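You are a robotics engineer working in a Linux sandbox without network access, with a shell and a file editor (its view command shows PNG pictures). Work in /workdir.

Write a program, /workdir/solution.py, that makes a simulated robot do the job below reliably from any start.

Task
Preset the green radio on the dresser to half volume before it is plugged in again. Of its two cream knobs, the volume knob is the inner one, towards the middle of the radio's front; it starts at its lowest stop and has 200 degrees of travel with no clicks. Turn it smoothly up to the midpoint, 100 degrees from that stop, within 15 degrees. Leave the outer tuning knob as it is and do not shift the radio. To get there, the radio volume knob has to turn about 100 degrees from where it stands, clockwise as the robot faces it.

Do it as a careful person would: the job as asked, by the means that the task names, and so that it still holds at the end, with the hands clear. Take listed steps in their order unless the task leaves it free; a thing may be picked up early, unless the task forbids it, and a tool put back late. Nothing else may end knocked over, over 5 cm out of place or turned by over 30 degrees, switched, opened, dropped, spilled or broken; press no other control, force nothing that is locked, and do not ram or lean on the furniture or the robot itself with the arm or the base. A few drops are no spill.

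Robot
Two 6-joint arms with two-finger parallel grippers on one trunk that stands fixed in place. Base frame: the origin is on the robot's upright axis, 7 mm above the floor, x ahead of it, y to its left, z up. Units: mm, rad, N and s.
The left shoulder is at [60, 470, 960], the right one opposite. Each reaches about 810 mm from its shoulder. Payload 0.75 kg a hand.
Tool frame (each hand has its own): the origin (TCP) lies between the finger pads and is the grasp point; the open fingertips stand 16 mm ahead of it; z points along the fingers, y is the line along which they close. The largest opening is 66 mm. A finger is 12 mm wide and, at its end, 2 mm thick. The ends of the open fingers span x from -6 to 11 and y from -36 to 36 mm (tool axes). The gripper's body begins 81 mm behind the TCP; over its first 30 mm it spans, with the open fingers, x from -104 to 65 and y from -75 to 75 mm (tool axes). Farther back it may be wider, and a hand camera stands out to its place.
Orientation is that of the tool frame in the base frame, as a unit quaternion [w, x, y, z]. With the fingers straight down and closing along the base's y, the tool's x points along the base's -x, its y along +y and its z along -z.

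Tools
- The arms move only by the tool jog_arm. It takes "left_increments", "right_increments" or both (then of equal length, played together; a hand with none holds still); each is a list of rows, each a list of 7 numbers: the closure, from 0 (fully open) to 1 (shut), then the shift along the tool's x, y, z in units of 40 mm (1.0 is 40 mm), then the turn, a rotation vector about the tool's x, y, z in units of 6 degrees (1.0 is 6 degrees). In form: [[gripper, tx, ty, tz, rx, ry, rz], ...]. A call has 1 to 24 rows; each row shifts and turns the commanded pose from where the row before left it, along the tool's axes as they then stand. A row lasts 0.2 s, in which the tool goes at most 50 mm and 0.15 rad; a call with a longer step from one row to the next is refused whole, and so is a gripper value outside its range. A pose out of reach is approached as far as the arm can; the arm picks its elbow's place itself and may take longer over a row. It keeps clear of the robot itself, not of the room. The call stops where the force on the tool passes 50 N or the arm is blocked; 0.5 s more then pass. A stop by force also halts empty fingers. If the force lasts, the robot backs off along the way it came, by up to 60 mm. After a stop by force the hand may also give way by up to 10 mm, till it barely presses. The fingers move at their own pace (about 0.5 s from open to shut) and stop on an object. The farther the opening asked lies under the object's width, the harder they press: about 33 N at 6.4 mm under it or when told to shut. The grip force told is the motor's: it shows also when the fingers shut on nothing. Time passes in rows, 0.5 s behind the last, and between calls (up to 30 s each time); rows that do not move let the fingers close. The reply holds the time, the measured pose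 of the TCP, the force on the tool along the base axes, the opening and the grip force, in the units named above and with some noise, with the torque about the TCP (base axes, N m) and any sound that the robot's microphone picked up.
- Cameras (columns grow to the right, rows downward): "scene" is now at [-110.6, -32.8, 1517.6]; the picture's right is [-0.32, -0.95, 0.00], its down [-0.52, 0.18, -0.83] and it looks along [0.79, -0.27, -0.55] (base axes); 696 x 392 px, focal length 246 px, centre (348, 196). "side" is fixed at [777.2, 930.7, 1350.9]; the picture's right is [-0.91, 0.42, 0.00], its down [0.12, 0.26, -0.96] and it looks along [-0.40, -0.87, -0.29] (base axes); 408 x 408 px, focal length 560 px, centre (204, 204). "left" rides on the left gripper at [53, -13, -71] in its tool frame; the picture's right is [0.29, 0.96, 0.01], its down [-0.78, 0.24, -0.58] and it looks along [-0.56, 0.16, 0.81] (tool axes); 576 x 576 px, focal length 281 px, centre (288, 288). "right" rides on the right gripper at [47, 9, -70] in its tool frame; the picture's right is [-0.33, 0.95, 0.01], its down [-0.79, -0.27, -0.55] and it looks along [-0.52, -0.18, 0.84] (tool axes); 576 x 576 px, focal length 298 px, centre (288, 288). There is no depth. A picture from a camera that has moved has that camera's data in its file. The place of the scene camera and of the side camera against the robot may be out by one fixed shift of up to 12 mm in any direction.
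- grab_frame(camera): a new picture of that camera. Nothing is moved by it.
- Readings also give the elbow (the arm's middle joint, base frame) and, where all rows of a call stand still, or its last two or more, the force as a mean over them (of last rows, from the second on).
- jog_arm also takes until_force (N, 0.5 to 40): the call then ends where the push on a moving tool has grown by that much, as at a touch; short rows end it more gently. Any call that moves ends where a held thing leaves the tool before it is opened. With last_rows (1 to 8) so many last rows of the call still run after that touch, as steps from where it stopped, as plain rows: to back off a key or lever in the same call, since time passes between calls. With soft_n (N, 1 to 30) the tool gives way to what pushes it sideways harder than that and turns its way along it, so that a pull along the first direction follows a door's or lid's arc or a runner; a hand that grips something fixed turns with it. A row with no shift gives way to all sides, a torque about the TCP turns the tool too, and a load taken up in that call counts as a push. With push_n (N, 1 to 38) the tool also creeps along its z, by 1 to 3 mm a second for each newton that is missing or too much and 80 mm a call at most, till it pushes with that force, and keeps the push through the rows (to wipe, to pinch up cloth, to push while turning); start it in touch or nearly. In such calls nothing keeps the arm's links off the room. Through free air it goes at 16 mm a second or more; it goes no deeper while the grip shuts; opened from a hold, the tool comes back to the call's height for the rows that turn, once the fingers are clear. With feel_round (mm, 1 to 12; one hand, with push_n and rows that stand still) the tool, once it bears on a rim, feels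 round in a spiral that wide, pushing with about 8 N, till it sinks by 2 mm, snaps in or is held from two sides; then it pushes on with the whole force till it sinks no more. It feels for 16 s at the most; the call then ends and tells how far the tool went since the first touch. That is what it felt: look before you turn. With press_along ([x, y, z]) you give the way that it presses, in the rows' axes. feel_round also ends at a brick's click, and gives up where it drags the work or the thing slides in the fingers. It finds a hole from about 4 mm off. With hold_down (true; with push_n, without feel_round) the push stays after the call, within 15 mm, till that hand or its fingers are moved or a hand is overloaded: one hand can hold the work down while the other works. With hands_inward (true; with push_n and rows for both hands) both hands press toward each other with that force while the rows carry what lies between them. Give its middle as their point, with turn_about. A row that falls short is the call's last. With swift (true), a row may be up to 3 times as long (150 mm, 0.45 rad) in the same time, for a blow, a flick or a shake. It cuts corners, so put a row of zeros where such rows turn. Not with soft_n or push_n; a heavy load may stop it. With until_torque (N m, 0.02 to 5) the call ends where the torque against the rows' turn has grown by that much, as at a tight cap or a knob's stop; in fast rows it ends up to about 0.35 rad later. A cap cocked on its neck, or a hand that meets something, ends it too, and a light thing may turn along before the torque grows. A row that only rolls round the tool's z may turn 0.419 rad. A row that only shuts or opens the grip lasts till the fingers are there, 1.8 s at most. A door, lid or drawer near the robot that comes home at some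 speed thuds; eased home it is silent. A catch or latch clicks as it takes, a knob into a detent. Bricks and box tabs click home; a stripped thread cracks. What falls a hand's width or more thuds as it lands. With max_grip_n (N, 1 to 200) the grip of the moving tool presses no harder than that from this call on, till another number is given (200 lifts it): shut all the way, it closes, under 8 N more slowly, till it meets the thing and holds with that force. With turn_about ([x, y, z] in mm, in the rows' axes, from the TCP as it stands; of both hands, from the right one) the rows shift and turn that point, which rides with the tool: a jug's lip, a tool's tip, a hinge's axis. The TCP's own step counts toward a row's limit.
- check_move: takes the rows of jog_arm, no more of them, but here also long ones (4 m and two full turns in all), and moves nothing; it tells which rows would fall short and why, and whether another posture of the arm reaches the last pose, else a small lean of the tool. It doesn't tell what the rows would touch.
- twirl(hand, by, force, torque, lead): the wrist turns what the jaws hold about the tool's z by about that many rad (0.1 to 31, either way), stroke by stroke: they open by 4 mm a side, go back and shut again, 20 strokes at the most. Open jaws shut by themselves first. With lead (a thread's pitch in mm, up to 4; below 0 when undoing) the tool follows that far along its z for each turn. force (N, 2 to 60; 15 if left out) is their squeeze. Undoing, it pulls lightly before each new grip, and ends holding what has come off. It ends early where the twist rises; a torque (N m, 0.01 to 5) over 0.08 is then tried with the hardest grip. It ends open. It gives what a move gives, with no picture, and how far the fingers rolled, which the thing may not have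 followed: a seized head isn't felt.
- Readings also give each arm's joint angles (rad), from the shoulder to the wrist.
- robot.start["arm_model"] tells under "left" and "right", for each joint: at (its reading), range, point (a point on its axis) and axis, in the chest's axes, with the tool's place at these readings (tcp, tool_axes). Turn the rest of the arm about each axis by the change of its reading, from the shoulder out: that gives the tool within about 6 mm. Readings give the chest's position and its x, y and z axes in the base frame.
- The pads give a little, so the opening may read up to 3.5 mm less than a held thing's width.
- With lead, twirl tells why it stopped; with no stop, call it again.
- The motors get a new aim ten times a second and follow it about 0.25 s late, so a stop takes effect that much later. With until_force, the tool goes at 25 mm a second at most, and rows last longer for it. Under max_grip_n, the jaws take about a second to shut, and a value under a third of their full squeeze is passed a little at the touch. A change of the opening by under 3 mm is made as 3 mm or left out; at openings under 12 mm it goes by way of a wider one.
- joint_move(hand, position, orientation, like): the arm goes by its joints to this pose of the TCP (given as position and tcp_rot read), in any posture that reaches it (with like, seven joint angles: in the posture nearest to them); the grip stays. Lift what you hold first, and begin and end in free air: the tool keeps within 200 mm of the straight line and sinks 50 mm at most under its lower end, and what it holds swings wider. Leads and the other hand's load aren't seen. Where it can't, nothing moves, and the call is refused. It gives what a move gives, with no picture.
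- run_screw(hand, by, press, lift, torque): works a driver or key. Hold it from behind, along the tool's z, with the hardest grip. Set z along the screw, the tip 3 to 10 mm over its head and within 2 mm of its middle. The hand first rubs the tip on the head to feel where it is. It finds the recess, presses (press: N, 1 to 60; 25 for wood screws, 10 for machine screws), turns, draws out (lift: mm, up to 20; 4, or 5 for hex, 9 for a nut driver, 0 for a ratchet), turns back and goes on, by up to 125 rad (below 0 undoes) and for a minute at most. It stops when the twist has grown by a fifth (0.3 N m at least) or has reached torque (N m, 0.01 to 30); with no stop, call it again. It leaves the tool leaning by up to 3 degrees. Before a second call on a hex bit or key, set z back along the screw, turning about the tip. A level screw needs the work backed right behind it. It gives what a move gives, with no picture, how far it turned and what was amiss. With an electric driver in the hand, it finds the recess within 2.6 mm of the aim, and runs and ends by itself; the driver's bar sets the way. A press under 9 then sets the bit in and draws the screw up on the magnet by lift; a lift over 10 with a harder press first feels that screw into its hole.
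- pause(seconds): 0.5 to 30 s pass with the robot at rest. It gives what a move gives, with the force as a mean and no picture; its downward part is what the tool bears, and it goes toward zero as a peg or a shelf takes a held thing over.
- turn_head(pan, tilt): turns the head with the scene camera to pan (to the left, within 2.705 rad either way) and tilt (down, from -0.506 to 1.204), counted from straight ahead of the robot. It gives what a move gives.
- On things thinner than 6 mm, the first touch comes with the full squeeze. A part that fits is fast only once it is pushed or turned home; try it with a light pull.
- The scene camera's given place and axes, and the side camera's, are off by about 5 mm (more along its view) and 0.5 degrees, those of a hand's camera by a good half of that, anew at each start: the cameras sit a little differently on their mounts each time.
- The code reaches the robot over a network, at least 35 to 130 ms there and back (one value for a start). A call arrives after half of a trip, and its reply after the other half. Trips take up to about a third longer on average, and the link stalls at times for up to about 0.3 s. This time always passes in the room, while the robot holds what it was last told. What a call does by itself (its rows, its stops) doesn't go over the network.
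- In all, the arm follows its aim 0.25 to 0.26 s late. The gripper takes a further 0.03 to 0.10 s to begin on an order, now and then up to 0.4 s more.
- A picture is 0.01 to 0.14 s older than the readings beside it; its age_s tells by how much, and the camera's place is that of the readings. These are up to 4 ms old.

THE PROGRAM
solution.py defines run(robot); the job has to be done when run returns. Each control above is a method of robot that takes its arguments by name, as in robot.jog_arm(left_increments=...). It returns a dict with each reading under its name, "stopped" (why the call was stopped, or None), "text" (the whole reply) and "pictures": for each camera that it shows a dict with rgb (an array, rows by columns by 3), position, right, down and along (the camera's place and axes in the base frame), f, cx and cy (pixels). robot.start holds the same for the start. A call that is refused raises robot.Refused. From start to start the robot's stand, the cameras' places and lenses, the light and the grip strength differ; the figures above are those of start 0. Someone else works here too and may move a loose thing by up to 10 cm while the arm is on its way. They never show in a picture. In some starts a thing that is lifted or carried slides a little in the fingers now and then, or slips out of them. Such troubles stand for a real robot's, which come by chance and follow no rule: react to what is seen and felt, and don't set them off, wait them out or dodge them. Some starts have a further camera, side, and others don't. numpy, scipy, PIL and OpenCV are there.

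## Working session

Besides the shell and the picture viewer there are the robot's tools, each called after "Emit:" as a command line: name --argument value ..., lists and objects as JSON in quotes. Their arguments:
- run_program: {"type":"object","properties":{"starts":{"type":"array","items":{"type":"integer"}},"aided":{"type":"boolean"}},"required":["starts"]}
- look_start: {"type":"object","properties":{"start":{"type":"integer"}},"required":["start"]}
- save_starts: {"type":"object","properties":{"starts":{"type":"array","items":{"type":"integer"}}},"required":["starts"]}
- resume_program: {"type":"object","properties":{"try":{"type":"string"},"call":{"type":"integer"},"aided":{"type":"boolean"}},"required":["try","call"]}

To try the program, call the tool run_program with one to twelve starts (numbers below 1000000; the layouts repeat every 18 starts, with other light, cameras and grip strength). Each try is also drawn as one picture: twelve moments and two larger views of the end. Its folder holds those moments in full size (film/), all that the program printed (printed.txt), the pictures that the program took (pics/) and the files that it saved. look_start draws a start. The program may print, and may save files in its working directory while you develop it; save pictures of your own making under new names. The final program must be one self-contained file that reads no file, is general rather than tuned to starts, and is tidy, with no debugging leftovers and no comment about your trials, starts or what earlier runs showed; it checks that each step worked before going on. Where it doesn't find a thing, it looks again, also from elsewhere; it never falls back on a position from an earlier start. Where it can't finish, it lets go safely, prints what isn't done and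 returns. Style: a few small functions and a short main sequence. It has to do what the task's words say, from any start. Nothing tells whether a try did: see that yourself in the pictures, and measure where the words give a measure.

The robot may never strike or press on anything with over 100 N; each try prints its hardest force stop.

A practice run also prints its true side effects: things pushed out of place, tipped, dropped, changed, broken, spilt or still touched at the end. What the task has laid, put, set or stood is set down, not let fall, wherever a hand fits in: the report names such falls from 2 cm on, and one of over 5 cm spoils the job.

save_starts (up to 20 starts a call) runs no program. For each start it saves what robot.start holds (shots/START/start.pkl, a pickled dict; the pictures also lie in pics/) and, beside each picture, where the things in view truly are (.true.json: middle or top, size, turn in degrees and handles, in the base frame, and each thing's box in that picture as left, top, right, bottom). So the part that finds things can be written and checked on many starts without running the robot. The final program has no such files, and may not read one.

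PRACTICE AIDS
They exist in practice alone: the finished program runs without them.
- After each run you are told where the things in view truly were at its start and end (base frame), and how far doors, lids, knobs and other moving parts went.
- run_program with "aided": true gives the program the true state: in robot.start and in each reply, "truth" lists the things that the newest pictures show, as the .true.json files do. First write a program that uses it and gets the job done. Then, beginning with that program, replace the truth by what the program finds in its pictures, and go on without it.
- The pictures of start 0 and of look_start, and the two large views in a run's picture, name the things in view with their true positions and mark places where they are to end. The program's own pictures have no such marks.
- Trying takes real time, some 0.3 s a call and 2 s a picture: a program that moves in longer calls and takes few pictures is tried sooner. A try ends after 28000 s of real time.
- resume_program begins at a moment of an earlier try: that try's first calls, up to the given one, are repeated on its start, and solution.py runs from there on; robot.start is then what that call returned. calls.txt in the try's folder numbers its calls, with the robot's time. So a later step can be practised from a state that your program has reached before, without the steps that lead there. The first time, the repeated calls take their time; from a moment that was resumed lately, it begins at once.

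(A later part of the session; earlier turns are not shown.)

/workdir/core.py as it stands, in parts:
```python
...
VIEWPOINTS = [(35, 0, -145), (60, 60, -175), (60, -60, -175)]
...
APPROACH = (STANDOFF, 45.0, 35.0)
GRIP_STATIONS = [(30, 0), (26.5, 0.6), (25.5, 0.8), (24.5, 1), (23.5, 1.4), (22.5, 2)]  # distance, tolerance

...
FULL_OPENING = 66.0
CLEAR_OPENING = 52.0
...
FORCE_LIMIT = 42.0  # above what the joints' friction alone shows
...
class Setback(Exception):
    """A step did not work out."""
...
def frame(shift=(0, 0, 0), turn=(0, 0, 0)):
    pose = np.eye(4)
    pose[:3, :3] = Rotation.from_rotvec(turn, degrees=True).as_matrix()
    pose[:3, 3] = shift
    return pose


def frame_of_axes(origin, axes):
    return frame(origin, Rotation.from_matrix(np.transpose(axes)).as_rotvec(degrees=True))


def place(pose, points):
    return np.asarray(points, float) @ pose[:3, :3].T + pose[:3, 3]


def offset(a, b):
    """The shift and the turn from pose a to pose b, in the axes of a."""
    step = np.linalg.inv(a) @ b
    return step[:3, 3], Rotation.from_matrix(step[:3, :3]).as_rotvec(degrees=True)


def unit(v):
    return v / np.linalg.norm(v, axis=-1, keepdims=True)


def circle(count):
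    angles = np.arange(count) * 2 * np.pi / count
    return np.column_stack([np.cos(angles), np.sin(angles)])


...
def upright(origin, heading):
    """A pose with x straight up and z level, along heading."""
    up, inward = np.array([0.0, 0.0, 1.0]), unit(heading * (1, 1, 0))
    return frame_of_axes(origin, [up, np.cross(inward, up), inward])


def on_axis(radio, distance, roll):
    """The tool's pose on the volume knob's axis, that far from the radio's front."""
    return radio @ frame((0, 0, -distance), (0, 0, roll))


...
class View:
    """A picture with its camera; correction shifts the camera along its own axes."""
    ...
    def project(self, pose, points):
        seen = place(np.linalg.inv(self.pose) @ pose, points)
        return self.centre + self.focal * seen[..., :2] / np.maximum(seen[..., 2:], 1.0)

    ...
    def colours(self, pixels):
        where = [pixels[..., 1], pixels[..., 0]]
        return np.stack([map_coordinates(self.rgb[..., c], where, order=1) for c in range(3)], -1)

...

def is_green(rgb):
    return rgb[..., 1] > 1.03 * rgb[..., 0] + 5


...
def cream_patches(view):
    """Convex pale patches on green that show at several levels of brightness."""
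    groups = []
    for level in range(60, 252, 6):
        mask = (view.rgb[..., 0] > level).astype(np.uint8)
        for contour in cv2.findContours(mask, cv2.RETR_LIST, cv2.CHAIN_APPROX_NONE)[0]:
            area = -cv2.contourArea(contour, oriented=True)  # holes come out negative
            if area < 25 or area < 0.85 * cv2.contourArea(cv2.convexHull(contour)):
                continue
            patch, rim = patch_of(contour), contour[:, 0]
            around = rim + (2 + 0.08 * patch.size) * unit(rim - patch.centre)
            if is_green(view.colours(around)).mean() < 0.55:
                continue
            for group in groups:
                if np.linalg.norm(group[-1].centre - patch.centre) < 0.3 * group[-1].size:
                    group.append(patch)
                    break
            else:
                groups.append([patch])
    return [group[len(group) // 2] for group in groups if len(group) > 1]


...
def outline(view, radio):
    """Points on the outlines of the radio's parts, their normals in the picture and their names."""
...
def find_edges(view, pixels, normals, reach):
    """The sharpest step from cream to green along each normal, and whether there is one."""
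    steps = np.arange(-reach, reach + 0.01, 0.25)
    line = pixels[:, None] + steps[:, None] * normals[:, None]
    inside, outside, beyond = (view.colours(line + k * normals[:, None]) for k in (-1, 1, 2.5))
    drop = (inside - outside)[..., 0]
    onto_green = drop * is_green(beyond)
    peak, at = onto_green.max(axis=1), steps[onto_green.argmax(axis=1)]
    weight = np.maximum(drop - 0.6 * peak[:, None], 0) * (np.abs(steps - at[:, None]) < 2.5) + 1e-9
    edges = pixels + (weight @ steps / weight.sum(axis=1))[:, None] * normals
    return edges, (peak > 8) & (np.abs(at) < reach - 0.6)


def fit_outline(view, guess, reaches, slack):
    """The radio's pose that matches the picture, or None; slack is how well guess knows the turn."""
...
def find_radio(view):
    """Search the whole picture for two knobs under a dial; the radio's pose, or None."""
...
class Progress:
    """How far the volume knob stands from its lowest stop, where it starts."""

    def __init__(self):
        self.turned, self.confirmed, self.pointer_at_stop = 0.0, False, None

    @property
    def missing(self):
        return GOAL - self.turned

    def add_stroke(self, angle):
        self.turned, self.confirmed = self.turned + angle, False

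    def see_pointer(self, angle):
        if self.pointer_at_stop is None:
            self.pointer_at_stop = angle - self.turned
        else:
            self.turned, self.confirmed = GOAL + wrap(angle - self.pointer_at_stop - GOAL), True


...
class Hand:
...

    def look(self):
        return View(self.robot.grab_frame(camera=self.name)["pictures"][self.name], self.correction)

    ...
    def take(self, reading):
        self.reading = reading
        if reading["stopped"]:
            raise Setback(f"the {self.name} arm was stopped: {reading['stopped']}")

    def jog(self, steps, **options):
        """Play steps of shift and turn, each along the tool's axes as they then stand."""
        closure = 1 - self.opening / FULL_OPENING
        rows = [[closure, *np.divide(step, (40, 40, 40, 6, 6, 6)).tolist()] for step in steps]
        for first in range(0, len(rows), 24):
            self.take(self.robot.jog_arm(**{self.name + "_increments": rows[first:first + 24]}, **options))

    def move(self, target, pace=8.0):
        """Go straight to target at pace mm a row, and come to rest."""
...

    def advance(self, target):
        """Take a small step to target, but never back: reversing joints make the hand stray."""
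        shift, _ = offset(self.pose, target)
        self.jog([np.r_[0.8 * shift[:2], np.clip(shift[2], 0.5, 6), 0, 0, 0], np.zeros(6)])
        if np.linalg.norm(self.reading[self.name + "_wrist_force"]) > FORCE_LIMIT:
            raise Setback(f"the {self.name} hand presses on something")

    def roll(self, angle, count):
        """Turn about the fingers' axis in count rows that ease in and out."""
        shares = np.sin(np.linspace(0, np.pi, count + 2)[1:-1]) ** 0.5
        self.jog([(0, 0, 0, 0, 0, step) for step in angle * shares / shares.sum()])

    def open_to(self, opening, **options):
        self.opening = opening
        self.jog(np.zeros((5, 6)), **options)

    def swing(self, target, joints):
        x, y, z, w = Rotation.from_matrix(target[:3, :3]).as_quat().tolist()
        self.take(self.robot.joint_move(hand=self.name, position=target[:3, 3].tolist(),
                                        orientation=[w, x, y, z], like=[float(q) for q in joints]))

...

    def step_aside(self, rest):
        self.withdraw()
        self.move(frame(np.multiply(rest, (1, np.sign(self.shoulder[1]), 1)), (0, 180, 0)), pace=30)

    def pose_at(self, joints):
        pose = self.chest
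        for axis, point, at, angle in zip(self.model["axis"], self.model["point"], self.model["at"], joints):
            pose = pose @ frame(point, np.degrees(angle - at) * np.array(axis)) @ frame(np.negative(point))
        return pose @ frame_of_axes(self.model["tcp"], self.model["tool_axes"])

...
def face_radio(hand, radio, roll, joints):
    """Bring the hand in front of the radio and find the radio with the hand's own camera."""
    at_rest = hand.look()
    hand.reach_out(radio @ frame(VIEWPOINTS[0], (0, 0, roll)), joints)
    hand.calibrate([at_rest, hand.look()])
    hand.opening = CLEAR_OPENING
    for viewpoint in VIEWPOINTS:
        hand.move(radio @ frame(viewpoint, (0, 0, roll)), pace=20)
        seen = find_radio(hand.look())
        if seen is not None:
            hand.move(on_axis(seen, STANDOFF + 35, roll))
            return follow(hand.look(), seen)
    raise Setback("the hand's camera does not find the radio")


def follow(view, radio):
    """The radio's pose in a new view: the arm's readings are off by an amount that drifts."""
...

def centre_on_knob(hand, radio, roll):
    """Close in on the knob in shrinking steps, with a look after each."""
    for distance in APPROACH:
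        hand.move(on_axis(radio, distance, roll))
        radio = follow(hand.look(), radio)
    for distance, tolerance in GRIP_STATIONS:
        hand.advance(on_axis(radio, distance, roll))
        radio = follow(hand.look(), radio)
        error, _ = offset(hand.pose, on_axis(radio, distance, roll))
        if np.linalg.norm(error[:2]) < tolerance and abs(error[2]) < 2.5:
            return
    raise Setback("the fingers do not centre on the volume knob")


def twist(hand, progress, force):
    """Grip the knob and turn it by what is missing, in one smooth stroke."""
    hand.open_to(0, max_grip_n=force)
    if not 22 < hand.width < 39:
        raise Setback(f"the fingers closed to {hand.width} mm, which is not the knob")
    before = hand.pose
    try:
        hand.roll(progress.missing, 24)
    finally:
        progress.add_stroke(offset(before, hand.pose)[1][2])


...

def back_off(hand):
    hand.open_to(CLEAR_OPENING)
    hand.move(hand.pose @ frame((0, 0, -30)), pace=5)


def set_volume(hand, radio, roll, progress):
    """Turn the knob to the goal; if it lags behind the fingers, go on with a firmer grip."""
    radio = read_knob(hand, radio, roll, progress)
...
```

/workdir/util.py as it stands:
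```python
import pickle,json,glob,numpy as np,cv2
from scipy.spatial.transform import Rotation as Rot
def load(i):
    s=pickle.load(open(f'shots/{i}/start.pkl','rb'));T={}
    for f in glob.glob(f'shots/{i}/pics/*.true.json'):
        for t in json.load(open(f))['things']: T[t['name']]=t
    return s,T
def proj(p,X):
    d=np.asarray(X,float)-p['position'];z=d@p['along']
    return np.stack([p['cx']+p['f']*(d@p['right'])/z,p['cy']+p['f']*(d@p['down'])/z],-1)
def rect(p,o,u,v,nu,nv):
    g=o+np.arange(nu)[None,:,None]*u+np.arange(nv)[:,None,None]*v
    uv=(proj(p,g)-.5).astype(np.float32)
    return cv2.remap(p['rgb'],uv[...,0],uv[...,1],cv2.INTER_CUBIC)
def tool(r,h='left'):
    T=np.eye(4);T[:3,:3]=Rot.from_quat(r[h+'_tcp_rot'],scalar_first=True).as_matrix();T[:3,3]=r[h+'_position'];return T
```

```bash
cd /workdir && cat > show.sh <<'EOF'
#!/bin/bash
sed 's/  */ /g; s/\[ /[/g; s/ Tz [-0-9.]*//; s/fit change/fit/; s/ w 5[0-9.]* 0.[0-9] *$//' runs/$1/dev.txt
EOF
chmod +x show.sh; ./show.sh 007_start41; cat runs/007_start41/calls.txt | cut -c1-150 | sed -n 14,45p; ls runs/007_start41/pics
```

```text
3.4 jog l 14 [232.7 442.1 1147.2] F [6.4 -2.6 0.2] w 65.9 0.1 
5.9 jog r 10 [231.8 -439.9 1150. ] F [8.7 3.2 8.9] w 65.9 0.0 
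 fit [-1.5 -1.3 2.4] [3.7 1. 0.5] tool [202.8 492.5 -256.3] [-115.1 -19.8 117.8] ptr 249
10.6 joi l 0 [27.8 -3.2 -144.9] [0.3 0.8 -1. ] F [0.9 -1.6 4.7] w 65.9 0.1 [58. 40. 0. 85. -125. 50. -42.]
12.4 jog l 2 [27.4 1. -146.7] [-0.2 0.9 0. ] F [-3.1 7.2 5.9]
 fit [1.1 0. -4. ] [7.9 1.7 2.1] tool [17.4 6.9 -157.7] [-2.4 -2. -2. ] ptr 3
15.2 jog l 10 [-1.3 2. -97. ] [-0.1 0.3 0.2] F [-12.4 16.4 4.2]
 fit [-1.7 2.9 -0.4] [-0.2 -0.5 -0.1] tool [-0.5 -0.6 -96.6] [0.1 0.8 0.3] ptr 3
17.8 jog l 10 [-0.1 0.8 -59.4] [-0.1 -0.2 50. ] F [-13. 15. 5.6]
 fit [-1.3 1.4 -0. ] [-0. -0.3 -0.1] tool [0.9 -0.6 -59.3] [0.1 0.1 50.1] ptr 3
19.7 jog l 6 [-0.1 -1. -58.5] [-0.1 0.1 24.9] F [-8.6 8.7 4.9]
 fit [-0.2 -0. -0.4] [-0. 0. 0.] tool [0.1 -0.9 -58.1] [-0.1 0.1 24.9] ptr 1
23.2 jog l 14 [-1.2 -1. -58.2] [0.1 -0.1 -49.5] F [-0.7 2.5 3. ]
 fit [-0.2 -0.1 0.2] [-0.1 -0.3 -0. ] tool [-1.3 -0.8 -58.4] [0. 0.2 -49.5] ptr 1
24.4 jog l 3 [0.9 2.3 -48. ] [0.2 0.1 -50.3] F [-17.9 20.2 5.1]
 fit [-0.3 0.3 -0.3] [-0. -0.1 -0. ] tool [1.1 1.9 -47.6] [0.1 0.2 -50.2] ptr 359
25.7 jog l 3 [0.1 0. -34.4] [-0.3 -0.3 -50.1] F [-18.8 20. 5.2]
 fit [-0.8 0.6 0.3] [0. -0. -0.] tool [1. -0.6 -34.7] [-0.3 -0.3 -50. ] ptr 357
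26.8 jog l 2 [0.4 0.5 -29.9] [-0.3 -0.3 -50. ] F [-19.3 19.5 6.9]
 fit [-0.3 0.4 0.1] [0. -0.1 -0. ] tool [0.7 0.1 -29.9] [-0.4 -0.2 -50. ] ptr 359
27.8 jog l 2 [-0.2 -0.8 -26.3] [-0.3 -0.2 -50. ] F [-19.3 20.1 5.7]
 fit [-0.3 -0.1 -0.2] [-0. -0.1 0. ] tool [0. -0.7 -26.2] [-0.3 -0.2 -50. ] ptr 357
28.9 jog l 2 [-0.9 -0.1 -25.7] [-0.3 -0.2 -50. ] F [-19. 20.2 6.7]
 fit [0.2 0. 0. ] [-0. -0. -0.] tool [-1.1 -0.2 -25.7] [-0.3 -0.2 -50. ] ptr 356
29.9 jog l 2 [0.3 0.9 -24.1] [-0.4 -0.2 -49.9] F [-18.1 19.3 6.8]
 fit NONE
 fit NONE
31.6 jog l 5 [0.4 0.9 -24.1] [-0.4 -0.1 -50.1] F [-18.5 19.7 7.6]
33.6 jog l 7 [-26.3 -1. -51.7] [0.6 -1.6 -48.6] F [19.4 -21.2 -8.3]
35.9 jog l 9 [22.5 0.6 -157.5] [-1.9 0.1 -2.6] F [10.5 -16. -8.4] w 65.9 0.1 
36.9 jog l 2 [22.4 0.1 -157.5] [-1.7 0. -2.3] F [1.4 -1.7 -7.9] w 65.9 0.0 
40.6 joi l 0 [172.7 -354.2 -544.6] [-118.3 -15. 115.2] F [9.3 -3.2 7.5] w 65.9 0.0 [9. -31. 0. 102. 1. 110. 8.]
41.6 jog l 2 [176.6 -352.8 -552.1] [-117.3 -16.1 115.1] F [7.3 -0.5 0.5] w 65.9 0.0 
42.5 jog r 2 [212. 484.9 -279.9] [-117.2 -16.7 116.2] F [8.6 0.9 8. ] w 65.9 0.1 
 fit [3.4 1. -4.3] [2.1 1.2 0.5] tool [202. 494.2 -256.8] [-114.7 -20.4 117.6] ptr None
47.1 joi l 0 [26.4 -3. -145.7] [0.5 0.8 -0.7] F [-1.6 1.1 5.3] w 65.9 0.1 [58. 40. 0. 85. -125. 50. -42.]
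49.0 jog l 2 [25.8 0.7 -146.2] [-0.4 1. 0.1] F [-3. 4.2 2.4]
 fit [0.7 -0.1 -2.7] [5. 1.3 1.3] tool [14.8 6.6 -156.9] [-2.5 -1.8 -2. ] ptr 2
51.7 jog l 10 [1.6 2.1 -96.9] [-0.3 0. 0. ] F [-13.5 16.7 4. ]
 fit [-2.4 2.7 -0.5] [0. -0.4 -0.1] tool [3.3 -0.6 -96.4] [-0.3 0.4 0.2] ptr 3
54.4 jog l 10 [-0.9 -0.1 -59.6] [0.2 -0.3 49.9] F [-15.2 16.3 4.2]
 fit [-1.4 1.4 -0.3] [-0.1 -0.3 -0. ] tool [0.1 -1.4 -59.3] [0.5 -0.1 49.9] ptr 4
56.4 jog l 6 [-1.2 0. -58.9] [-0.1 0. 25.4] F [-7. 6.6 4. ]
 fit [0.1 -0. 0.1] [0.1 0. -0. ] tool [-1.3 -0.1 -59. ] [-0.2 0. 25.4] ptr 4
59.8 jog l 14 [-1.4 -1.1 -59.3] [0.1 0.1 -49.9] F [-6.5 9.4 3.2]
 fit [-0.6 -0.1 0.2] [-0.1 -0.3 0. ] tool [-1.1 -1. -59.5] [0. 0.4 -49.9] ptr 1
61.1 jog l 3 [2.5 1.6 -47.5] [-0.4 0.1 -50.5] F [-17.3 19.4 5.3]
 fit [-0.4 0.1 -0.2] [0. -0. -0.] tool [2.9 1.4 -47.2] [-0.4 0.1 -50.5] ptr 4
62.4 jog l 3 [-0.5 0.6 -34.8] [0.1 -0.2 -49.9] F [-17.3 18.1 5. ]
 fit [-0.5 0.8 -0.1] [-0.1 -0.2 -0. ] tool [-0.1 -0.2 -34.6] [0.1 0. -49.9] ptr 2
63.4 jog l 2 [0.7 -0.3 -30. ] [-0. 0.2 -49.7] F [-19. 19.7 6.7]
 fit [-0.5 0. -0.1] [0.1 -0.1 -0. ] tool [1.2 -0.3 -29.9] [-0.1 0.3 -49.7] ptr 1
64.5 jog l 2 [-0.1 0. -25.6] [-0.1 0.1 -49.7] F [-19.4 19.7 6.6]
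 fit [-0.1 0.3 0.3] [0. -0.1 -0. ] tool [-0.1 -0.3 -25.9] [-0.2 0.2 -49.7] ptr 0
67.1 jog l 5 [0.3 -0.4 -25.3] [-0.1 0.2 -49.8] F [-14.6 14.9 5.8] w 32.5 15.4 [51. 67. 0. 36. -109. 35. -20.]
72.5 jog l 24 [-0.2 0.5 -25.4] [0.1 0.3 47.8] F [-9.8 9.3 4.1] w 32.3 15.0 
74.2 jog l 5 [-0. -0.1 -25. ] [0.2 0.3 47.7] F [-10. 10.3 5.2]
76.4 jog l 8 [-0.2 -0.2 -25. ] [0. 0.2 0.8] F [1.5 -1.6 3. ]
77.9 jog l 5 [-0.3 -0.2 -25. ] [0.1 0.2 0.7] F [1.3 -2.7 3.2]
80.1 jog l 8 [-32. -1.8 -54.6] [-0. -2.1 1.7] F [19.1 -22.2 -10.6]
82.7 jog l 10 [0.4 -1.6 -60.1] [0.6 0.6 50. ] F [12.9 -13.2 -8.9]
 fit [-0.4 0. -0.3] [0.1 -0.1 -0. ] tool [-0.7 -0.4 -59.9] [0.3 0.1 50. ] ptr 101
84.5 jog l 6 [2.2 -0.2 -60.1] [0.2 0.3 24.9] F [14.7 -20.2 -8.7]
 fit [0. -0.4 0.2] [-0.1 0. 0. ] tool [2.2 0.3 -60.4] [0.2 0.2 24.8] ptr 99
86.8 jog l 8 [26.4 1.6 -155.3] [-2.5 -0.4 -2.3] F [12.6 -16. -7.6] w 65.9 0.0 
90.1 joi l 0 [176.8 -352.1 -546.1] [-119. -16.2 114.2] F [8.1 -1.8 6.7] w 65.9 0.1 [10. -31. 0. 102. 0. 110. 10.]
14 19.7 s jog_arm
15 19.8 s grab_frame
16 23.2 s jog_arm
17 23.2 s grab_frame
18 24.4 s jog_arm
19 24.5 s grab_frame
20 25.7 s jog_arm
21 25.8 s grab_frame
22 26.8 s jog_arm
23 26.8 s grab_frame
24 27.8 s jog_arm
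25 27.9 s grab_frame
26 28.9 s jog_arm
27 28.9 s grab_frame
28 29.9 s jog_arm
29 30.0 s grab_frame
30 31.6 s jog_arm
31 33.6 s jog_arm
32 35.9 s jog_arm
33 36.9 s jog_arm
34 40.6 s joint_move
35 41.6 s jog_arm
36 42.5 s jog_arm
37 43.6 s turn_head
38 43.6 s grab_frame
39 43.9 s grab_frame
40 47.1 s joint_move
41 47.1 s grab_frame
42 49.0 s jog_arm
43 49.0 s grab_frame
44 51.7 s jog_arm
45 51.8 s grab_frame
000_left.json
000_left.png
000_right.json
000_right.png
000_scene.json
000_scene.png
000_side.json
000_side.png
005_scene.json
005_scene.png
006_left.json
006_left.png
008_left.json
008_left.png
011_left.json
011_left.png
013_left.json
013_left.png
016_left.json
016_left.png
018_left.json
018_left.png
021_left.json
021_left.png
023_left.json
023_left.png
025_left.json
025_left.png
027_left.json
027_left.png
029_left.json
029_left.png
032_left.json
032_left.png
034_left.json
034_left.png
046_scene.json
046_scene.png
047_left.json
047_left.png
049_left.json
049_left.png
052_left.json
052_left.png
054_left.json
054_left.png
057_left.json
057_left.png
059_left.json
059_left.png
062_left.json
062_left.png
064_left.json
064_left.png
066_left.json
066_left.png
068_left.json
068_left.png
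070_left.json
070_left.png
081_left.json
081_left.png
084_left.json
084_left.png
```

```bash
cd /workdir && cat > t20.py <<'EOF'
import pickle,glob,numpy as np,core,kin
from core import *
np.set_printoptions(precision=1,suppress=True,linewidth=200)
for d in sorted(glob.glob('runs/00[67]_*')):
    L=pickle.load(open(d+'/log.pkl','rb')); st=L[0][2]; m=st['arm_model']['left']; last=st
    for n,k,r in L[1:]:
        if n=='joint_move':
            q0=np.array(last['left_joint angles']);q1=np.array(r['left_joint angles'])
            P=np.array([kin.fk(m,q0+(q1-q0)*t)[0] for t in np.linspace(0,1,41)])
            u=unit(P[-1]-P[0]); dev=np.linalg.norm((P-P[0])-np.outer((P-P[0])@u,u),axis=1).max()
            print(d,'dev %.0f sink %.0f'%(dev,min(P[0,2],P[-1,2])-P[:,2].min()),'dur %.1f'%(r['time_s']-last['time_s']), r['text'].split('\n')[0][:100])
        if n!='fit' and 'left_joint angles' in r: last=r
# failing fit
L=pickle.load(open('runs/007_start41/log.pkl','rb'))
pic=None
for n,k,r in L:
    if n=='grab_frame': pic=list(r['pictures'].values())[0]
    if n=='fit' and k['slack']==1:
        v=View(pic); v.pose=k['cam']; g=k['guess'] if r is None else r
        pts,nr,names=outline(v,g); px=v.project(g,pts); e,f=find_edges(v,px,nr,3); gap=((e-px)*nr).sum(1); mt=f&(abs(gap)<1.3)
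        print(r is None,{str(a):int(mt[names==a].sum()) for a in set(names)})
        if r is None:
            im=cv2.resize(np.asarray(pic['rgb']),None,fx=2,fy=2)
            for p,ok in zip(px,mt): cv2.circle(im,tuple((p*2+.5).round().astype(int).tolist()),2,(0,255,0) if ok else (255,0,0),-1)
            cv2.imwrite('view/fail41.png',im[...,::-1])
EOF
python t20.py
```

```text
runs/006_start23 dev 205 sink 0 dur 3.6 time_s: 11.0
runs/006_start23 dev 204 sink 0 dur 3.2 time_s: 125.6
runs/006_start41 dev 204 sink 0 dur 3.5 time_s: 10.6
runs/006_start41 dev 201 sink 0 dur 3.3 time_s: 51.7
runs/006_start5 dev 203 sink 0 dur 3.6 time_s: 11.1
runs/006_start5 dev 201 sink 0 dur 3.3 time_s: 55.7
runs/006_start7 dev 76 sink 0 dur 3.0 time_s: 8.4
runs/006_start7 dev 77 sink 0 dur 2.5 time_s: 51.9
runs/006_start8 dev 210 sink 0 dur 3.6 time_s: 10.8
runs/006_start8 dev 209 sink 0 dur 3.3 time_s: 77.5
runs/007_start23 dev 205 sink 0 dur 3.6 time_s: 11.0
runs/007_start23 dev 205 sink 0 dur 3.6 time_s: 57.5
runs/007_start41 dev 204 sink 0 dur 3.5 time_s: 10.6
runs/007_start41 dev 201 sink 0 dur 3.7 time_s: 40.6
runs/007_start41 dev 204 sink 0 dur 3.5 time_s: 47.1
runs/007_start41 dev 204 sink 0 dur 3.3 time_s: 90.1
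runs/007_start5 dev 204 sink 0 dur 3.6 time_s: 11.1
runs/007_start5 dev 202 sink 0 dur 3.3 time_s: 56.8
runs/007_start8 dev 211 sink 0 dur 3.6 time_s: 10.8
runs/007_start8 dev 209 sink 0 dur 3.5 time_s: 53.9
False {'dial end': 12, 'dial side': 44, 'tuning': 33, 'volume': 36}
False {'dial end': 6, 'dial side': 30, 'tuning': 30, 'volume': 32}
False {'dial end': 9, 'dial side': 30, 'tuning': 33, 'volume': 35}
False {'dial end': 10, 'dial side': 42, 'tuning': 10, 'volume': 29}
False {'dial end': 9, 'dial side': 39, 'tuning': 11, 'volume': 26}
False {'dial end': 7, 'dial side': 38, 'tuning': 9, 'volume': 24}
False {'dial end': 7, 'dial side': 37, 'tuning': 7, 'volume': 22}
False {'dial end': 7, 'dial side': 37, 'tuning': 6, 'volume': 22}
False {'dial end': 7, 'dial side': 37, 'tuning': 7, 'volume': 22}
True {'dial end': 7, 'dial side': 37, 'tuning': 4, 'volume': 21}
True {'dial end': 7, 'dial side': 37, 'tuning': 4, 'volume': 21}
False {'dial end': 12, 'dial side': 44, 'tuning': 33, 'volume': 36}
False {'dial end': 6, 'dial side': 29, 'tuning': 31, 'volume': 29}
False {'dial end': 8, 'dial side': 30, 'tuning': 34, 'volume': 36}
False {'dial end': 10, 'dial side': 41, 'tuning': 10, 'volume': 28}
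False {'dial end': 8, 'dial side': 39, 'tuning': 12, 'volume': 26}
False {'dial end': 8, 'dial side': 38, 'tuning': 8, 'volume': 24}
False {'dial end': 7, 'dial side': 37, 'tuning': 8, 'volume': 23}
False {'dial end': 7, 'dial side': 37, 'tuning': 7, 'volume': 24}
False {'dial end': 6, 'dial side': 29, 'tuning': 30, 'volume': 31}
False {'dial end': 9, 'dial side': 33, 'tuning': 34, 'volume': 36}
```

View /workdir/view/fail41.png

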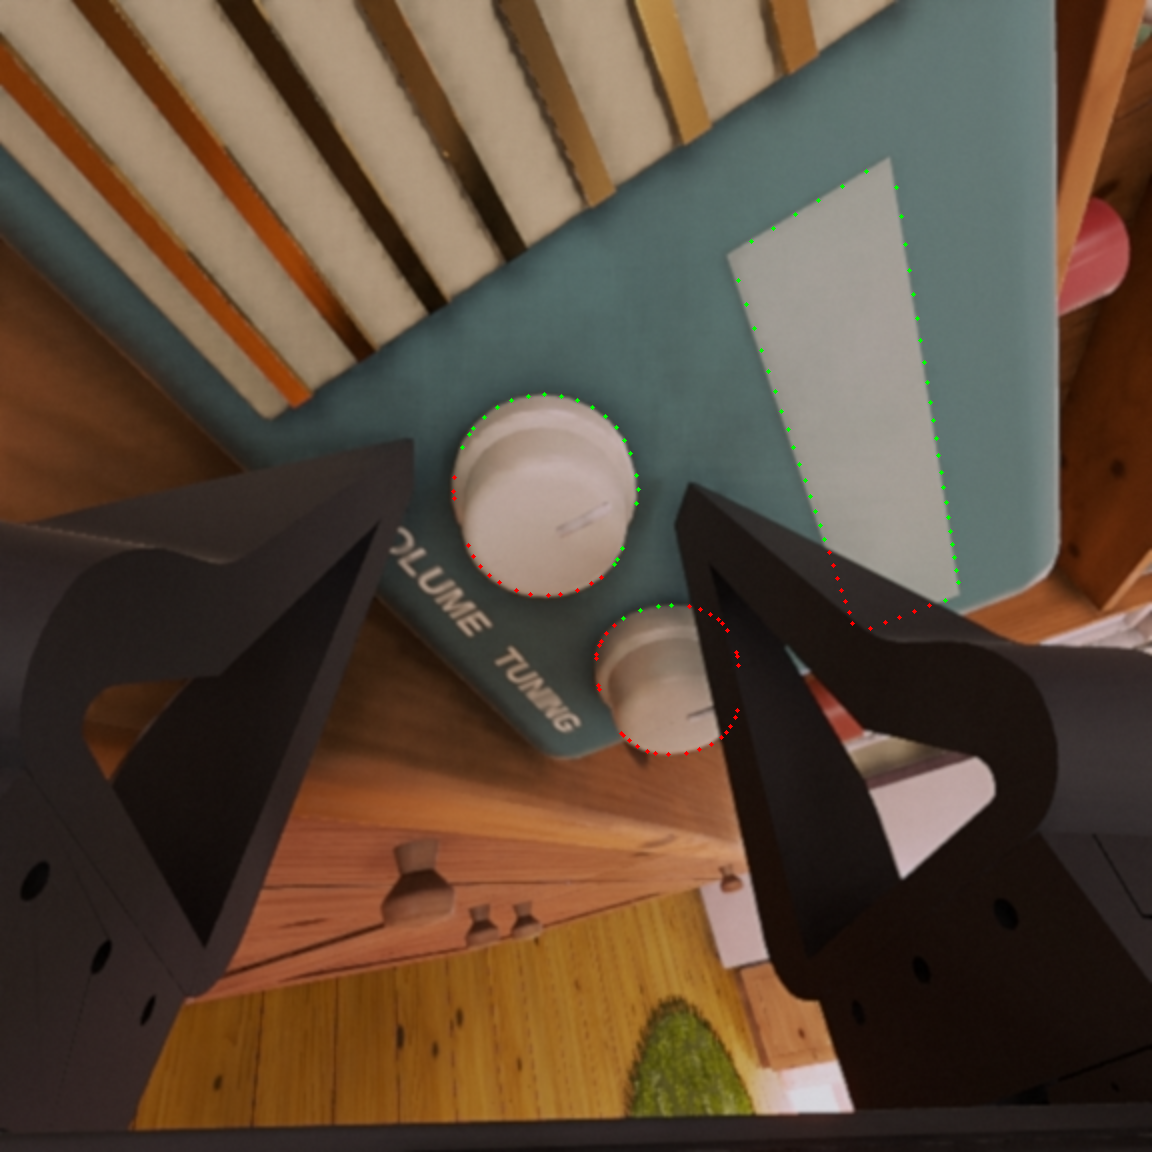

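```bash
cd /workdir && cat > t21.py <<'EOF'
import pickle,glob,numpy as np,core,kin
from core import *
np.set_printoptions(precision=2,suppress=True,linewidth=200)
def gr(c): return np.log((c[...,1]+8)/(c[...,0]+8))
for d in sorted(glob.glob('runs/00[567]_*')):
    L=pickle.load(open(d+'/log.pkl','rb')); st=L[0][2]; m=st['arm_model']['left']; last=st
    A={'scene':[], 'left':[]}; radio=None; txt=''
    for n,k,r in L[1:]:
        if n=='grab_frame': cam,pic=list(r['pictures'].items())[0]
        if n=='fit' and r is not None:
            if radio is None: radio=upright(r[:3,3],r[:3,2])
            v=View(pic); v.pose=k['cam']
            pts,nr,names=outline(v,r); px=v.project(r,pts); s=names=='volume'
            i,o=v.colours(px-2.5*nr)[s],v.colours(px+2.5*nr)[s]
            A[cam].append(np.c_[gr(i),gr(o),gr(o)-gr(i)])
        if n=='joint_move' and not txt:
            q0=np.array(last['left_joint angles']);q1=np.array(r['left_joint angles'])
            P=np.array([kin.fk(m,q0+(q1-q0)*t)[0] for t in np.linspace(0,1,41)])
            Q=place(np.linalg.inv(radio),P); txt=str(Q[[10,20,30]].round())+str(Q[Q[:,2].argmax()].round())
        if n!='fit' and 'left_joint angles' in r: last=r
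    print(d,txt.replace('\n',''))
    for c in A:
        if A[c]:
            a=np.vstack(A[c]); print('   ',c,'in',np.percentile(a[:,0],[5,50,95]),'out',np.percentile(a[:,1],[5,50,95]),'diff',np.percentile(a[:,2],[2,5,20,50,95]))
EOF
python t21.py; cat t12.py | head -60
```

```text
runs/005_start0 [[ 164. -350. -310.] [ 145. -325. -212.] [ 116. -198. -131.]][  91. -123. -121.]
    scene in [-0.07 -0.02 -0.01] out [-0.05  0.2   0.23] diff [-0.07 -0.04  0.09  0.24  0.27]
    left in [-0.09 -0.    0.02] out [0.07 0.23 0.27] diff [0.11 0.14 0.19 0.24 0.29]
runs/005_start5 
    scene in [-0.07 -0.04 -0.03] out [-0.01  0.16  0.2 ] diff [0.02 0.03 0.13 0.21 0.24]
runs/006_start23 [[ 175. -415. -432.] [ 166. -388. -286.] [ 132. -237. -163.]][  78. -101. -135.]
    scene in [-0.04 -0.03 -0.02] out [0.05 0.21 0.23] diff [0.07 0.08 0.19 0.25 0.26]
    left in [-0.04  0.    0.02] out [0.14 0.24 0.29] diff [0.15 0.16 0.2  0.24 0.27]
runs/006_start41 [[ 179. -404. -430.] [ 172. -380. -288.] [ 138. -233. -164.]][  72.  -74. -135.]
    scene in [-0.04 -0.02 -0.02] out [0.07 0.25 0.27] diff [0.1  0.1  0.23 0.28 0.3 ]
    left in [-0.2  -0.13 -0.1 ] out [-0.02  0.13  0.17] diff [0.14 0.16 0.21 0.26 0.29]
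runs/006_start5 [[ 174. -402. -435.] [ 168. -379. -291.] [ 136. -233. -167.]][  71.  -75. -136.]
    scene in [-0.07 -0.04 -0.03] out [-0.01  0.16  0.2 ] diff [0.02 0.03 0.13 0.21 0.24]
    left in [-0.05  0.01  0.03] out [0.12 0.24 0.27] diff [0.12 0.14 0.2  0.23 0.26]
runs/006_start7 [[ 121. -137. -161.] [  83. -125. -132.] [  62.  -77. -117.]][  62.  -77. -117.]
    scene in [-0.09 -0.05 -0.05] out [0.03 0.2  0.22] diff [0.08 0.08 0.16 0.25 0.29]
    left in [-0.16 -0.09 -0.07] out [-0.    0.13  0.17] diff [0.11 0.13 0.19 0.22 0.25]
runs/006_start8 [[ 178. -407. -448.] [ 172. -390. -303.] [ 138. -241. -171.]][  69.  -77. -138.]
    scene in [-0.06 -0.03 -0.01] out [0.04 0.21 0.24] diff [0.06 0.06 0.15 0.24 0.28]
    left in [-0.05  0.01  0.02] out [0.13 0.22 0.25] diff [0.13 0.15 0.19 0.22 0.25]
runs/007_start23 [[ 174. -415. -432.] [ 166. -387. -286.] [ 131. -237. -164.]][  77. -100. -136.]
    scene in [-0.04 -0.03 -0.02] out [0.05 0.21 0.23] diff [0.07 0.08 0.19 0.25 0.26]
    left in [-0.05  0.    0.02] out [0.14 0.24 0.29] diff [0.15 0.16 0.2  0.25 0.27]
runs/007_start41 [[ 178. -400. -435.] [ 172. -379. -292.] [ 140. -233. -167.]][  74.  -75. -136.]
    scene in [-0.04 -0.02 -0.01] out [0.06 0.24 0.27] diff [0.08 0.09 0.2  0.27 0.29]
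    left in [-0.21 -0.13 -0.1 ] out [-0.03  0.13  0.16] diff [0.13 0.15 0.2  0.26 0.29]
runs/007_start5 [[ 174. -403. -434.] [ 169. -380. -291.] [ 137. -233. -166.]][  72.  -75. -135.]
    scene in [-0.07 -0.04 -0.03] out [-0.01  0.16  0.2 ] diff [0.02 0.03 0.13 0.21 0.24]
    left in [-0.05  0.01  0.03] out [0.12 0.24 0.27] diff [0.13 0.14 0.19 0.23 0.26]
runs/007_start8 [[ 178. -408. -448.] [ 173. -391. -303.] [ 139. -243. -171.]][  71.  -77. -138.]
    scene in [-0.06 -0.03 -0.01] out [0.04 0.21 0.24] diff [0.06 0.07 0.15 0.24 0.28]
    left in [-0.05  0.01  0.02] out [0.13 0.22 0.25] diff [0.14 0.15 0.2  0.22 0.25]
from util import *
from core import *
import time,types
np.set_printoptions(precision=1,suppress=True)
for d in sorted(glob.glob('runs/004_*')):
    L=dict(pickle.load(open(d+'/log.pkl','rb')));s,T=load(d[14:]);v0=View(s['pictures']['left'])
    k=T['radio volume knob'];a=unit(np.array(k['axis']));tr=frame_of_axes(k['pivot'],[(0,0,1),np.cross(a,(0,0,1)),a])
    r=find_radio(View(L['scene']['pictures']['scene']))
    c=camera_correction(v0,tool(s),66,[View(L[t]['pictures']['left']) for t in('park','130')])
    r2=find_radio(View(L['130']['pictures']['left'],c))
    rb=types.SimpleNamespace(start=s);t=time.time();h,roll,q=choose_hand([Hand(rb,'left'),Hand(rb,'right')],tr)
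    print(d[9:],*offset(tr,r),tool(s)[:3,:3].T@v0.pose[:3,:3]@c,*offset(tr,r2),h.name,roll,np.degrees(q).round(),round(time.time()-t,1))
```

```bash
cd /workdir && python - <<'EOF'
s=open('core.py').read()
def rep(a,b):
    global s
    assert s.count(a)==1,(s.count(a),a)
    s=s.replace(a,b)
rep('''GRIP_STATIONS = [(30, 0), (26.5, 0.6), (25.5, 0.8), (24.5, 1), (23.5, 1.4), (22.5, 2)]  # distance, tolerance''',
    '''GRIP_STATIONS = [(30, 0), (26.5, 0.8), (25.5, 1), (24.5, 1.2), (23.5, 1.5), (22.5, 2)]  # distance, tolerance''')
rep('''def is_green(rgb):
    return rgb[..., 1] > 1.03 * rgb[..., 0] + 5
''','''def greener(rgb, other):
    """Whether rgb is clearly greener than other, whatever the camera's colour cast."""
    gain = (rgb + 8) / (other + 8)
    return gain[..., 1] > 1.11 * gain[..., 0]
''')
rep('''            if is_green(view.colours(around)).mean() < 0.55:''','''            if greener(view.colours(around), view.colours((rim + patch.centre) / 2)).mean() < 0.55:''')
rep('''    inside, outside, beyond = (view.colours(line + k * normals[:, None]) for k in (-1, 1, 2.5))''',
    '''    within, inside, outside, beyond = (view.colours(line + k * normals[:, None]) for k in (-2.5, -1, 1, 2.5))''')
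rep('''drop * is_green(beyond)''','''drop * greener(beyond, within)''')

a=s.index('    def advance(self'); b=s.index('    def roll(')
s=s[:a]+'''    def nudge(self, line, ahead):
        """Take a small step along the fingers and steer back onto the z axis of the pose line."""
        shift, _ = offset(self.pose, line)
        self.jog([np.r_[0.8 * shift[:2], ahead, 0, 0, 0], np.zeros(6)])

'''+s[b:]
rep('''    def look(self):''','''    @property
    def force(self):
        return np.linalg.norm(self.reading[self.name + "_wrist_force"])

    def look(self):''')

a=s.index('    def swing(self'); b=s.index('    def step_aside(')
s=s[:a]+'''    def swing(self, joints):
        """Go to a posture in two legs, since the robot refuses a wide arc."""
        for posture in np.linspace(self.joints, joints, 3)[1:]:
            target = self.pose_at(posture)
            x, y, z, w = Rotation.from_matrix(target[:3, :3]).as_quat().tolist()
            self.take(self.robot.joint_move(hand=self.name, position=target[:3, 3].tolist(),
                                            orientation=[w, x, y, z], like=posture.tolist()))

    def reach_out(self, joints):
        """Swing from the place of rest to a posture, and remember the way back."""
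        way_back = self.pose_at(joints), self.joints
        self.outings += 1
        self.swing(joints)
        self.way_back = way_back

    def withdraw(self):
        if self.way_back is not None:
            entry, rest = self.way_back
            self.opening = FULL_OPENING
            self.move(entry, pace=15)
            self.swing(rest)
            self.way_back = None

'''+s[b:]
rep('''hand.reach_out(radio @ frame(VIEWPOINTS[0], (0, 0, roll)), joints)''','''hand.reach_out(joints)''')

a=s.index('def centre_on_knob'); b=s.index('def twist(')
s=s[:a]+'''def centre_on_knob(hand, radio, roll):
    """Close in on the knob in shrinking steps, with a look after each.

    Every step leads forward, because joints that reverse stick and make the hand stray.
    """
    for distance in APPROACH:
        hand.move(on_axis(radio, distance, roll))
        radio = follow(hand.look(), radio)
    for distance, tolerance in GRIP_STATIONS:
        station = on_axis(radio, distance, roll)
        hand.nudge(station, np.clip(offset(hand.pose, station)[0][2], 0.5, 6))
        if hand.force > FORCE_LIMIT:
            raise Setback(f"the {hand.name} hand presses on something")
        radio = follow(hand.look(), radio)
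        error, _ = offset(hand.pose, on_axis(radio, distance, roll))
        if np.linalg.norm(error[:2]) < tolerance and abs(error[2]) < 2.5:
            return
    raise Setback("the fingers do not centre on the volume knob")


'''+s[b:]
rep('''def back_off(hand):
    hand.open_to(CLEAR_OPENING)
    hand.move(hand.pose @ frame((0, 0, -30)), pace=5)
''','''def back_off(hand):
    """Draw the open fingers straight off the knob."""
    hand.open_to(CLEAR_OPENING)
    line = hand.pose
    for _ in range(7):
        hand.nudge(line, -3)
''')
open('core.py','w').write(s)
EOF
cat > t22.py <<'EOF'
# replay all logged looks with the present vision code
import pickle,glob,numpy as np,time
from core import *
np.set_printoptions(precision=1,suppress=True,linewidth=200)
for d in sorted(glob.glob('runs/00[567]_*')):
    L=pickle.load(open(d+'/log.pkl','rb')); out=[]; worst=0; mv=36; mo=99
    for n,k,r in L[1:]:
        if n=='grab_frame': cam,pic=list(r['pictures'].items())[0]
        if n=='fit':
            v=View(pic); v.pose=k['cam']
            g=find_radio(v) if k['slack']==5 else fit_outline(v,k['guess'],k['reaches'],1)
            if g is None: out.append('NONE'); continue
            if r is not None and cam!='scene': worst=max(worst,np.linalg.norm(offset(r,g)[0]))
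            if r is not None and cam=='scene': out.append(str(offset(r,g)[0]))
            pts,nr,names=outline(v,g); px=v.project(g,pts); e,f=find_edges(v,px,nr,3); gap=((e-px)*nr).sum(1); mt=f&(abs(gap)<1.)
            mv=min(mv,mt[names=='volume'].sum()); mo=min(mo,mt[np.isin(names,['tuning','dial end'])].sum())
    print(d,*out,'worst %.2f'%worst,mv,mo)
EOF
python t22.py; python t12.py
```

```text
runs/005_start0 [-1.  -0.3  1.3] worst 0.04 29 23
runs/005_start5 [-0.4 -0.2  0.4] worst 0.00 29 38
runs/006_start23 [ 0.4  0.1 -0.5] worst 0.01 32 20
runs/006_start41 [-0.2  0.   0.3] worst 0.30 35 20
runs/006_start5 [-0.4 -0.2  0.4] worst 0.00 29 23
runs/006_start7 [ 0.1  0.1 -0.1] worst 0.08 33 22
runs/006_start8 [ 1.2  0.5 -1.4] worst 0.01 30 24
runs/007_start23 [ 0.4  0.1 -0.5] worst 0.01 32 21
runs/007_start41 [-0.5 -0.2  0.7] [ 0.4  0.2 -0.7] worst 0.28 32 21
runs/007_start5 [-0.4 -0.2  0.4] worst 0.00 29 22
runs/007_start8 [ 0.8  0.3 -0.9] worst 0.03 30 23
start1 [ -6.5 -11.9   4.3] [ 0.6 -0.5  0.3] [ 0.4 -1.5 -5.9] [9.2 2.2 2.2] [-0.5  1.8  0.4] left 0 [  64.   29.    0.  103. -125.   58.  -38.] 0.0Traceback (most recent call last):
  File "/workdir/t12.py", line 12, in <module>
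    print(d[9:],*offset(tr,r),tool(s)[:3,:3].T@v0.pose[:3,:3]@c,*offset(tr,r2),h.name,roll,np.degrees(q).round(),round(time.time()-t,1))
                 ~~~~~~^^^^^^
  File "/workdir/core.py", line 70, in offset
    step = np.linalg.inv(a) @ b
           ~~~~~~~~~~~~~~~~~^~~
ValueError: matmul: Input operand 1 does not have enough dimensions (has 0, gufunc core with signature (n?,k),(k,m?)->(n?,m?) requires 1)
```

```bash
cd /workdir && cat > t23.py <<'EOF'
from util import *
from core import *
import core,core_v6
np.set_printoptions(precision=2,suppress=True,linewidth=200)
L=dict(pickle.load(open('runs/004_start11/log.pkl','rb')))
pic=L['scene']['pictures']['scene']; v=View(pic)
print(cream_patches(v)); print(core_v6.cream_patches(v))
r=core_v6.find_radio(v)
pts,nr,names=outline(v,r); px=v.project(r,pts); e,f=find_edges(v,px,nr,3); gap=((e-px)*nr).sum(1); mt=f&(abs(gap)<1.)
print({str(a):int(mt[names==a].sum()) for a in set(names)})
def gr(c): return np.log((c[...,1]+8)/(c[...,0]+8))
s=names=='volume'; print(gr(v.colours(px+2.5*nr))[s]-gr(v.colours(px-2.5*nr))[s])
c=px.mean(0).astype(int); im=np.asarray(pic['rgb'])[c[1]-35:c[1]+35,c[0]-50:c[0]+50]
cv2.imwrite('view/s11.png',cv2.resize(im,None,fx=8,fy=8,interpolation=cv2.INTER_CUBIC)[...,::-1])
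EOF
python t23.py
```

```text
[Patch(centre=array([366.25, 181.87]), size=np.float64(476.14336076438155), stretch=np.float64(1.7160856051274385)), Patch(centre=array([597.97, 198.65]), size=np.float64(7.280109889280518), stretch=np.float64(7.498264263858055)), Patch(centre=array([581.02, 234.02]), size=np.float64(5.522680508593631), stretch=np.float64(1.301416790393473)), Patch(centre=array([685.13, 192.46]), size=np.float64(24.919871588754223), stretch=np.float64(1.485553185705834)), Patch(centre=array([377.19, 190.77]), size=np.float64(16.0312195418814), stretch=np.float64(4.748135272419912)), Patch(centre=array([608.72, 182.27]), size=np.float64(6.745368781616021), stretch=np.float64(1.653509463737617)), Patch(centre=array([364.34, 206.9 ]), size=np.float64(9.797958971132712), stretch=np.float64(1.2439291699397323)), Patch(centre=array([632.7 , 152.03]), size=np.float64(5.830951894845301), stretch=np.float64(1.1219872974291685)), Patch(centre=array([478.92,  52.26]), size=np.float64(22.5055548698538), stretch=np.float64(1.5472125842812985))]
[Patch(centre=array([384.41, 211.88]), size=np.float64(11.247221879201993), stretch=np.float64(1.2809992301804323)), Patch(centre=array([377.12, 190.77]), size=np.float64(15.362291495737216), stretch=np.float64(5.048899254774876)), Patch(centre=array([364.41, 206.87]), size=np.float64(9.433981132056603), stretch=np.float64(1.1854720766753357))]
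{'dial side': 44, 'dial end': 12, 'volume': 29, 'tuning': 27}
[0.23 0.23 0.23 0.22 0.21 0.19 0.06 0.06 0.06 0.06 0.06 0.07 0.1  0.15 0.2  0.22 0.21 0.21 0.21 0.21 0.22 0.22 0.21 0.21 0.21 0.2  0.2  0.2  0.2  0.2  0.21 0.21 0.22 0.23 0.23 0.24]
```

View /workdir/view/s11.png

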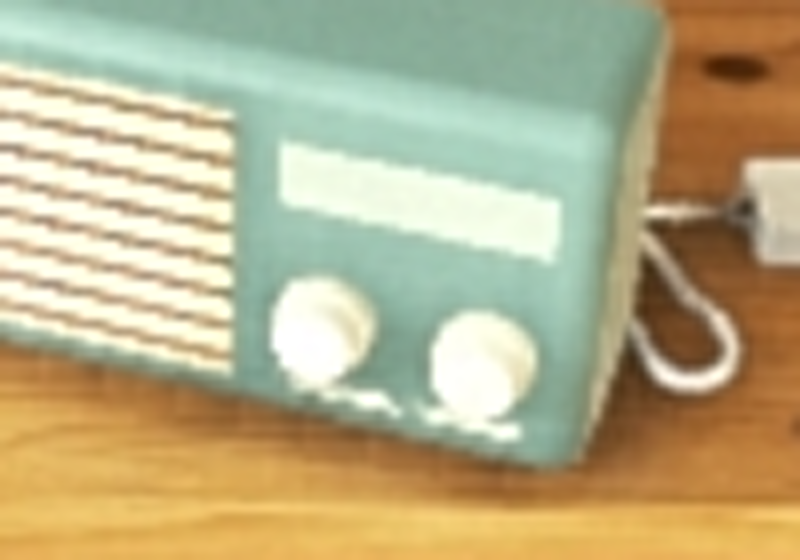

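```bash
cd /workdir && nproc && cat > t24.py <<'EOF'
# stress test of whole-picture detection
import sys,importlib,os
os.environ['OMP_NUM_THREADS']='1';os.environ['OPENBLAS_NUM_THREADS']='1'
from util import *
import multiprocessing as mp
M=importlib.import_module(sys.argv[1]); N=int(sys.argv[2]); cv2.setNumThreads(1)
np.set_printoptions(precision=2,suppress=True,linewidth=200)
def truth(i):
    s,T=load(i);k=T['radio volume knob'];a=M.unit(np.array(k['axis']));return M.frame_of_axes(k['pivot'],[(0,0,1),np.cross(a,(0,0,1)),a])
cases=[]
for d in sorted(glob.glob('runs/004_*')):
    L=dict(pickle.load(open(d+'/log.pkl','rb')));tr=truth(d[14:])
    cases+=[('scene',d[14:],L['scene']['pictures']['scene'],tr),('hand',d[14:],L['130']['pictures']['left'],tr)]
seen={c[1] for c in cases}
for d in sorted(glob.glob('runs/0*_*'))[::-1]:
    if d<'runs/005' or d[14:] in seen or not os.path.exists(d+'/log.pkl'): continue
    seen.add(d[14:]); got=set()
    for n,k,r in pickle.load(open(d+'/log.pkl','rb')):
        if n=='grab_frame': cam,pic=list(r['pictures'].items())[0]
        if n=='fit' and r is not None and cam not in got:
            got.add(cam); cases.append(('scene' if cam=='scene' else 'hand',d[14:],pic,r))
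def job(a):
    i,j=a; kind,name,pic,tr=cases[i]; rng=np.random.default_rng(i*100+j); im=np.asarray(pic['rgb'],np.float32); desc=''
    if j:
        g=np.exp(rng.uniform(-.6,.2));c=np.exp(rng.uniform(-.08,.08,3));b=rng.uniform(.1,1.);n=rng.uniform(0,4)
        im=(cv2.GaussianBlur(im,(0,0),b)*g*c+rng.normal(0,n,im.shape)).clip(0,255).round(); desc='g%.2f c%.2f b%.1f n%.0f'%(g,c[1]/c[0],b,n)
    import time;t=time.process_time();r=M.find_radio(M.View(dict(pic,rgb=im)));t=time.process_time()-t
    if r is None: return kind,name,j,desc,None,t
    s,tn=M.offset(tr,r); return kind,name,j,desc,(np.linalg.norm(s),np.abs(tn[0])),t
with mp.Pool() as p: R=p.map(job,[(i,j) for i in range(len(cases)) for j in range(N)])
for kind in('scene','hand'):
    X=[r for r in R if r[0]==kind]; E=np.array([r[4] for r in X if r[4]])
    print(kind,len(X),'missed',sum(r[4] is None for r in X),'err',np.percentile(E,[50,95,100],axis=0).T.ravel(),'time %.1f'%max(r[5] for r in X))
    print('  ',[(r[1],r[3]) for r in X if r[4] is None][:12])
EOF
python t24.py core_v6 10; python t24.py core 10
```

```text
2
scene 150 missed 18 err [11.7  18.84 22.57  0.55  2.52  4.27] time 0.1
   [('1', 'g0.83 c0.88 b0.4 n2'), ('1', 'g0.71 c0.90 b0.9 n2'), ('14', 'g0.96 c0.95 b0.9 n2'), ('14', 'g0.68 c0.90 b0.9 n0'), ('14', 'g0.63 c0.90 b0.7 n1'), ('14', 'g0.70 c0.95 b0.3 n0'), ('16', 'g1.02 c0.89 b0.2 n0'), ('4', 'g0.57 c0.96 b0.9 n1'), ('4', 'g0.58 c0.99 b0.6 n1'), ('4', 'g0.63 c0.96 b0.1 n3'), ('5', 'g0.65 c0.93 b0.2 n2'), ('5', 'g0.57 c0.94 b0.9 n1')]
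hand 150 missed 7 err [21.86 39.75 39.77  1.07  3.92  4.27] time 0.1
   [('1', 'g0.91 c0.87 b0.5 n1'), ('4', 'g0.56 c0.90 b0.2 n4'), ('6', 'g0.77 c0.88 b1.0 n2'), ('7', 'g1.08 c0.89 b0.8 n3'), ('9', 'g0.62 c0.93 b0.3 n3'), ('9', 'g0.71 c0.90 b0.9 n4'), ('9', 'g1.02 c0.90 b0.8 n2')]
scene 150 missed 26 err [11.52 21.51 24.46  0.48  3.16  4.91] time 0.1
   [('11', ''), ('11', 'g1.21 c0.99 b0.7 n2'), ('11', 'g1.03 c0.96 b0.4 n3'), ('11', 'g0.84 c0.97 b0.1 n1'), ('11', 'g1.13 c1.10 b0.5 n1'), ('11', 'g1.09 c1.10 b0.9 n0'), ('11', 'g1.18 c0.93 b0.9 n3'), ('14', 'g0.58 c1.16 b1.0 n3'), ('16', ''), ('16', 'g1.06 c1.11 b0.9 n2'), ('16', 'g0.64 c0.97 b0.1 n4'), ('16', 'g1.02 c0.89 b0.2 n0')]
hand 150 missed 0 err [21.92 39.75 39.77  1.07  4.15  4.25] time 0.2
   []
```

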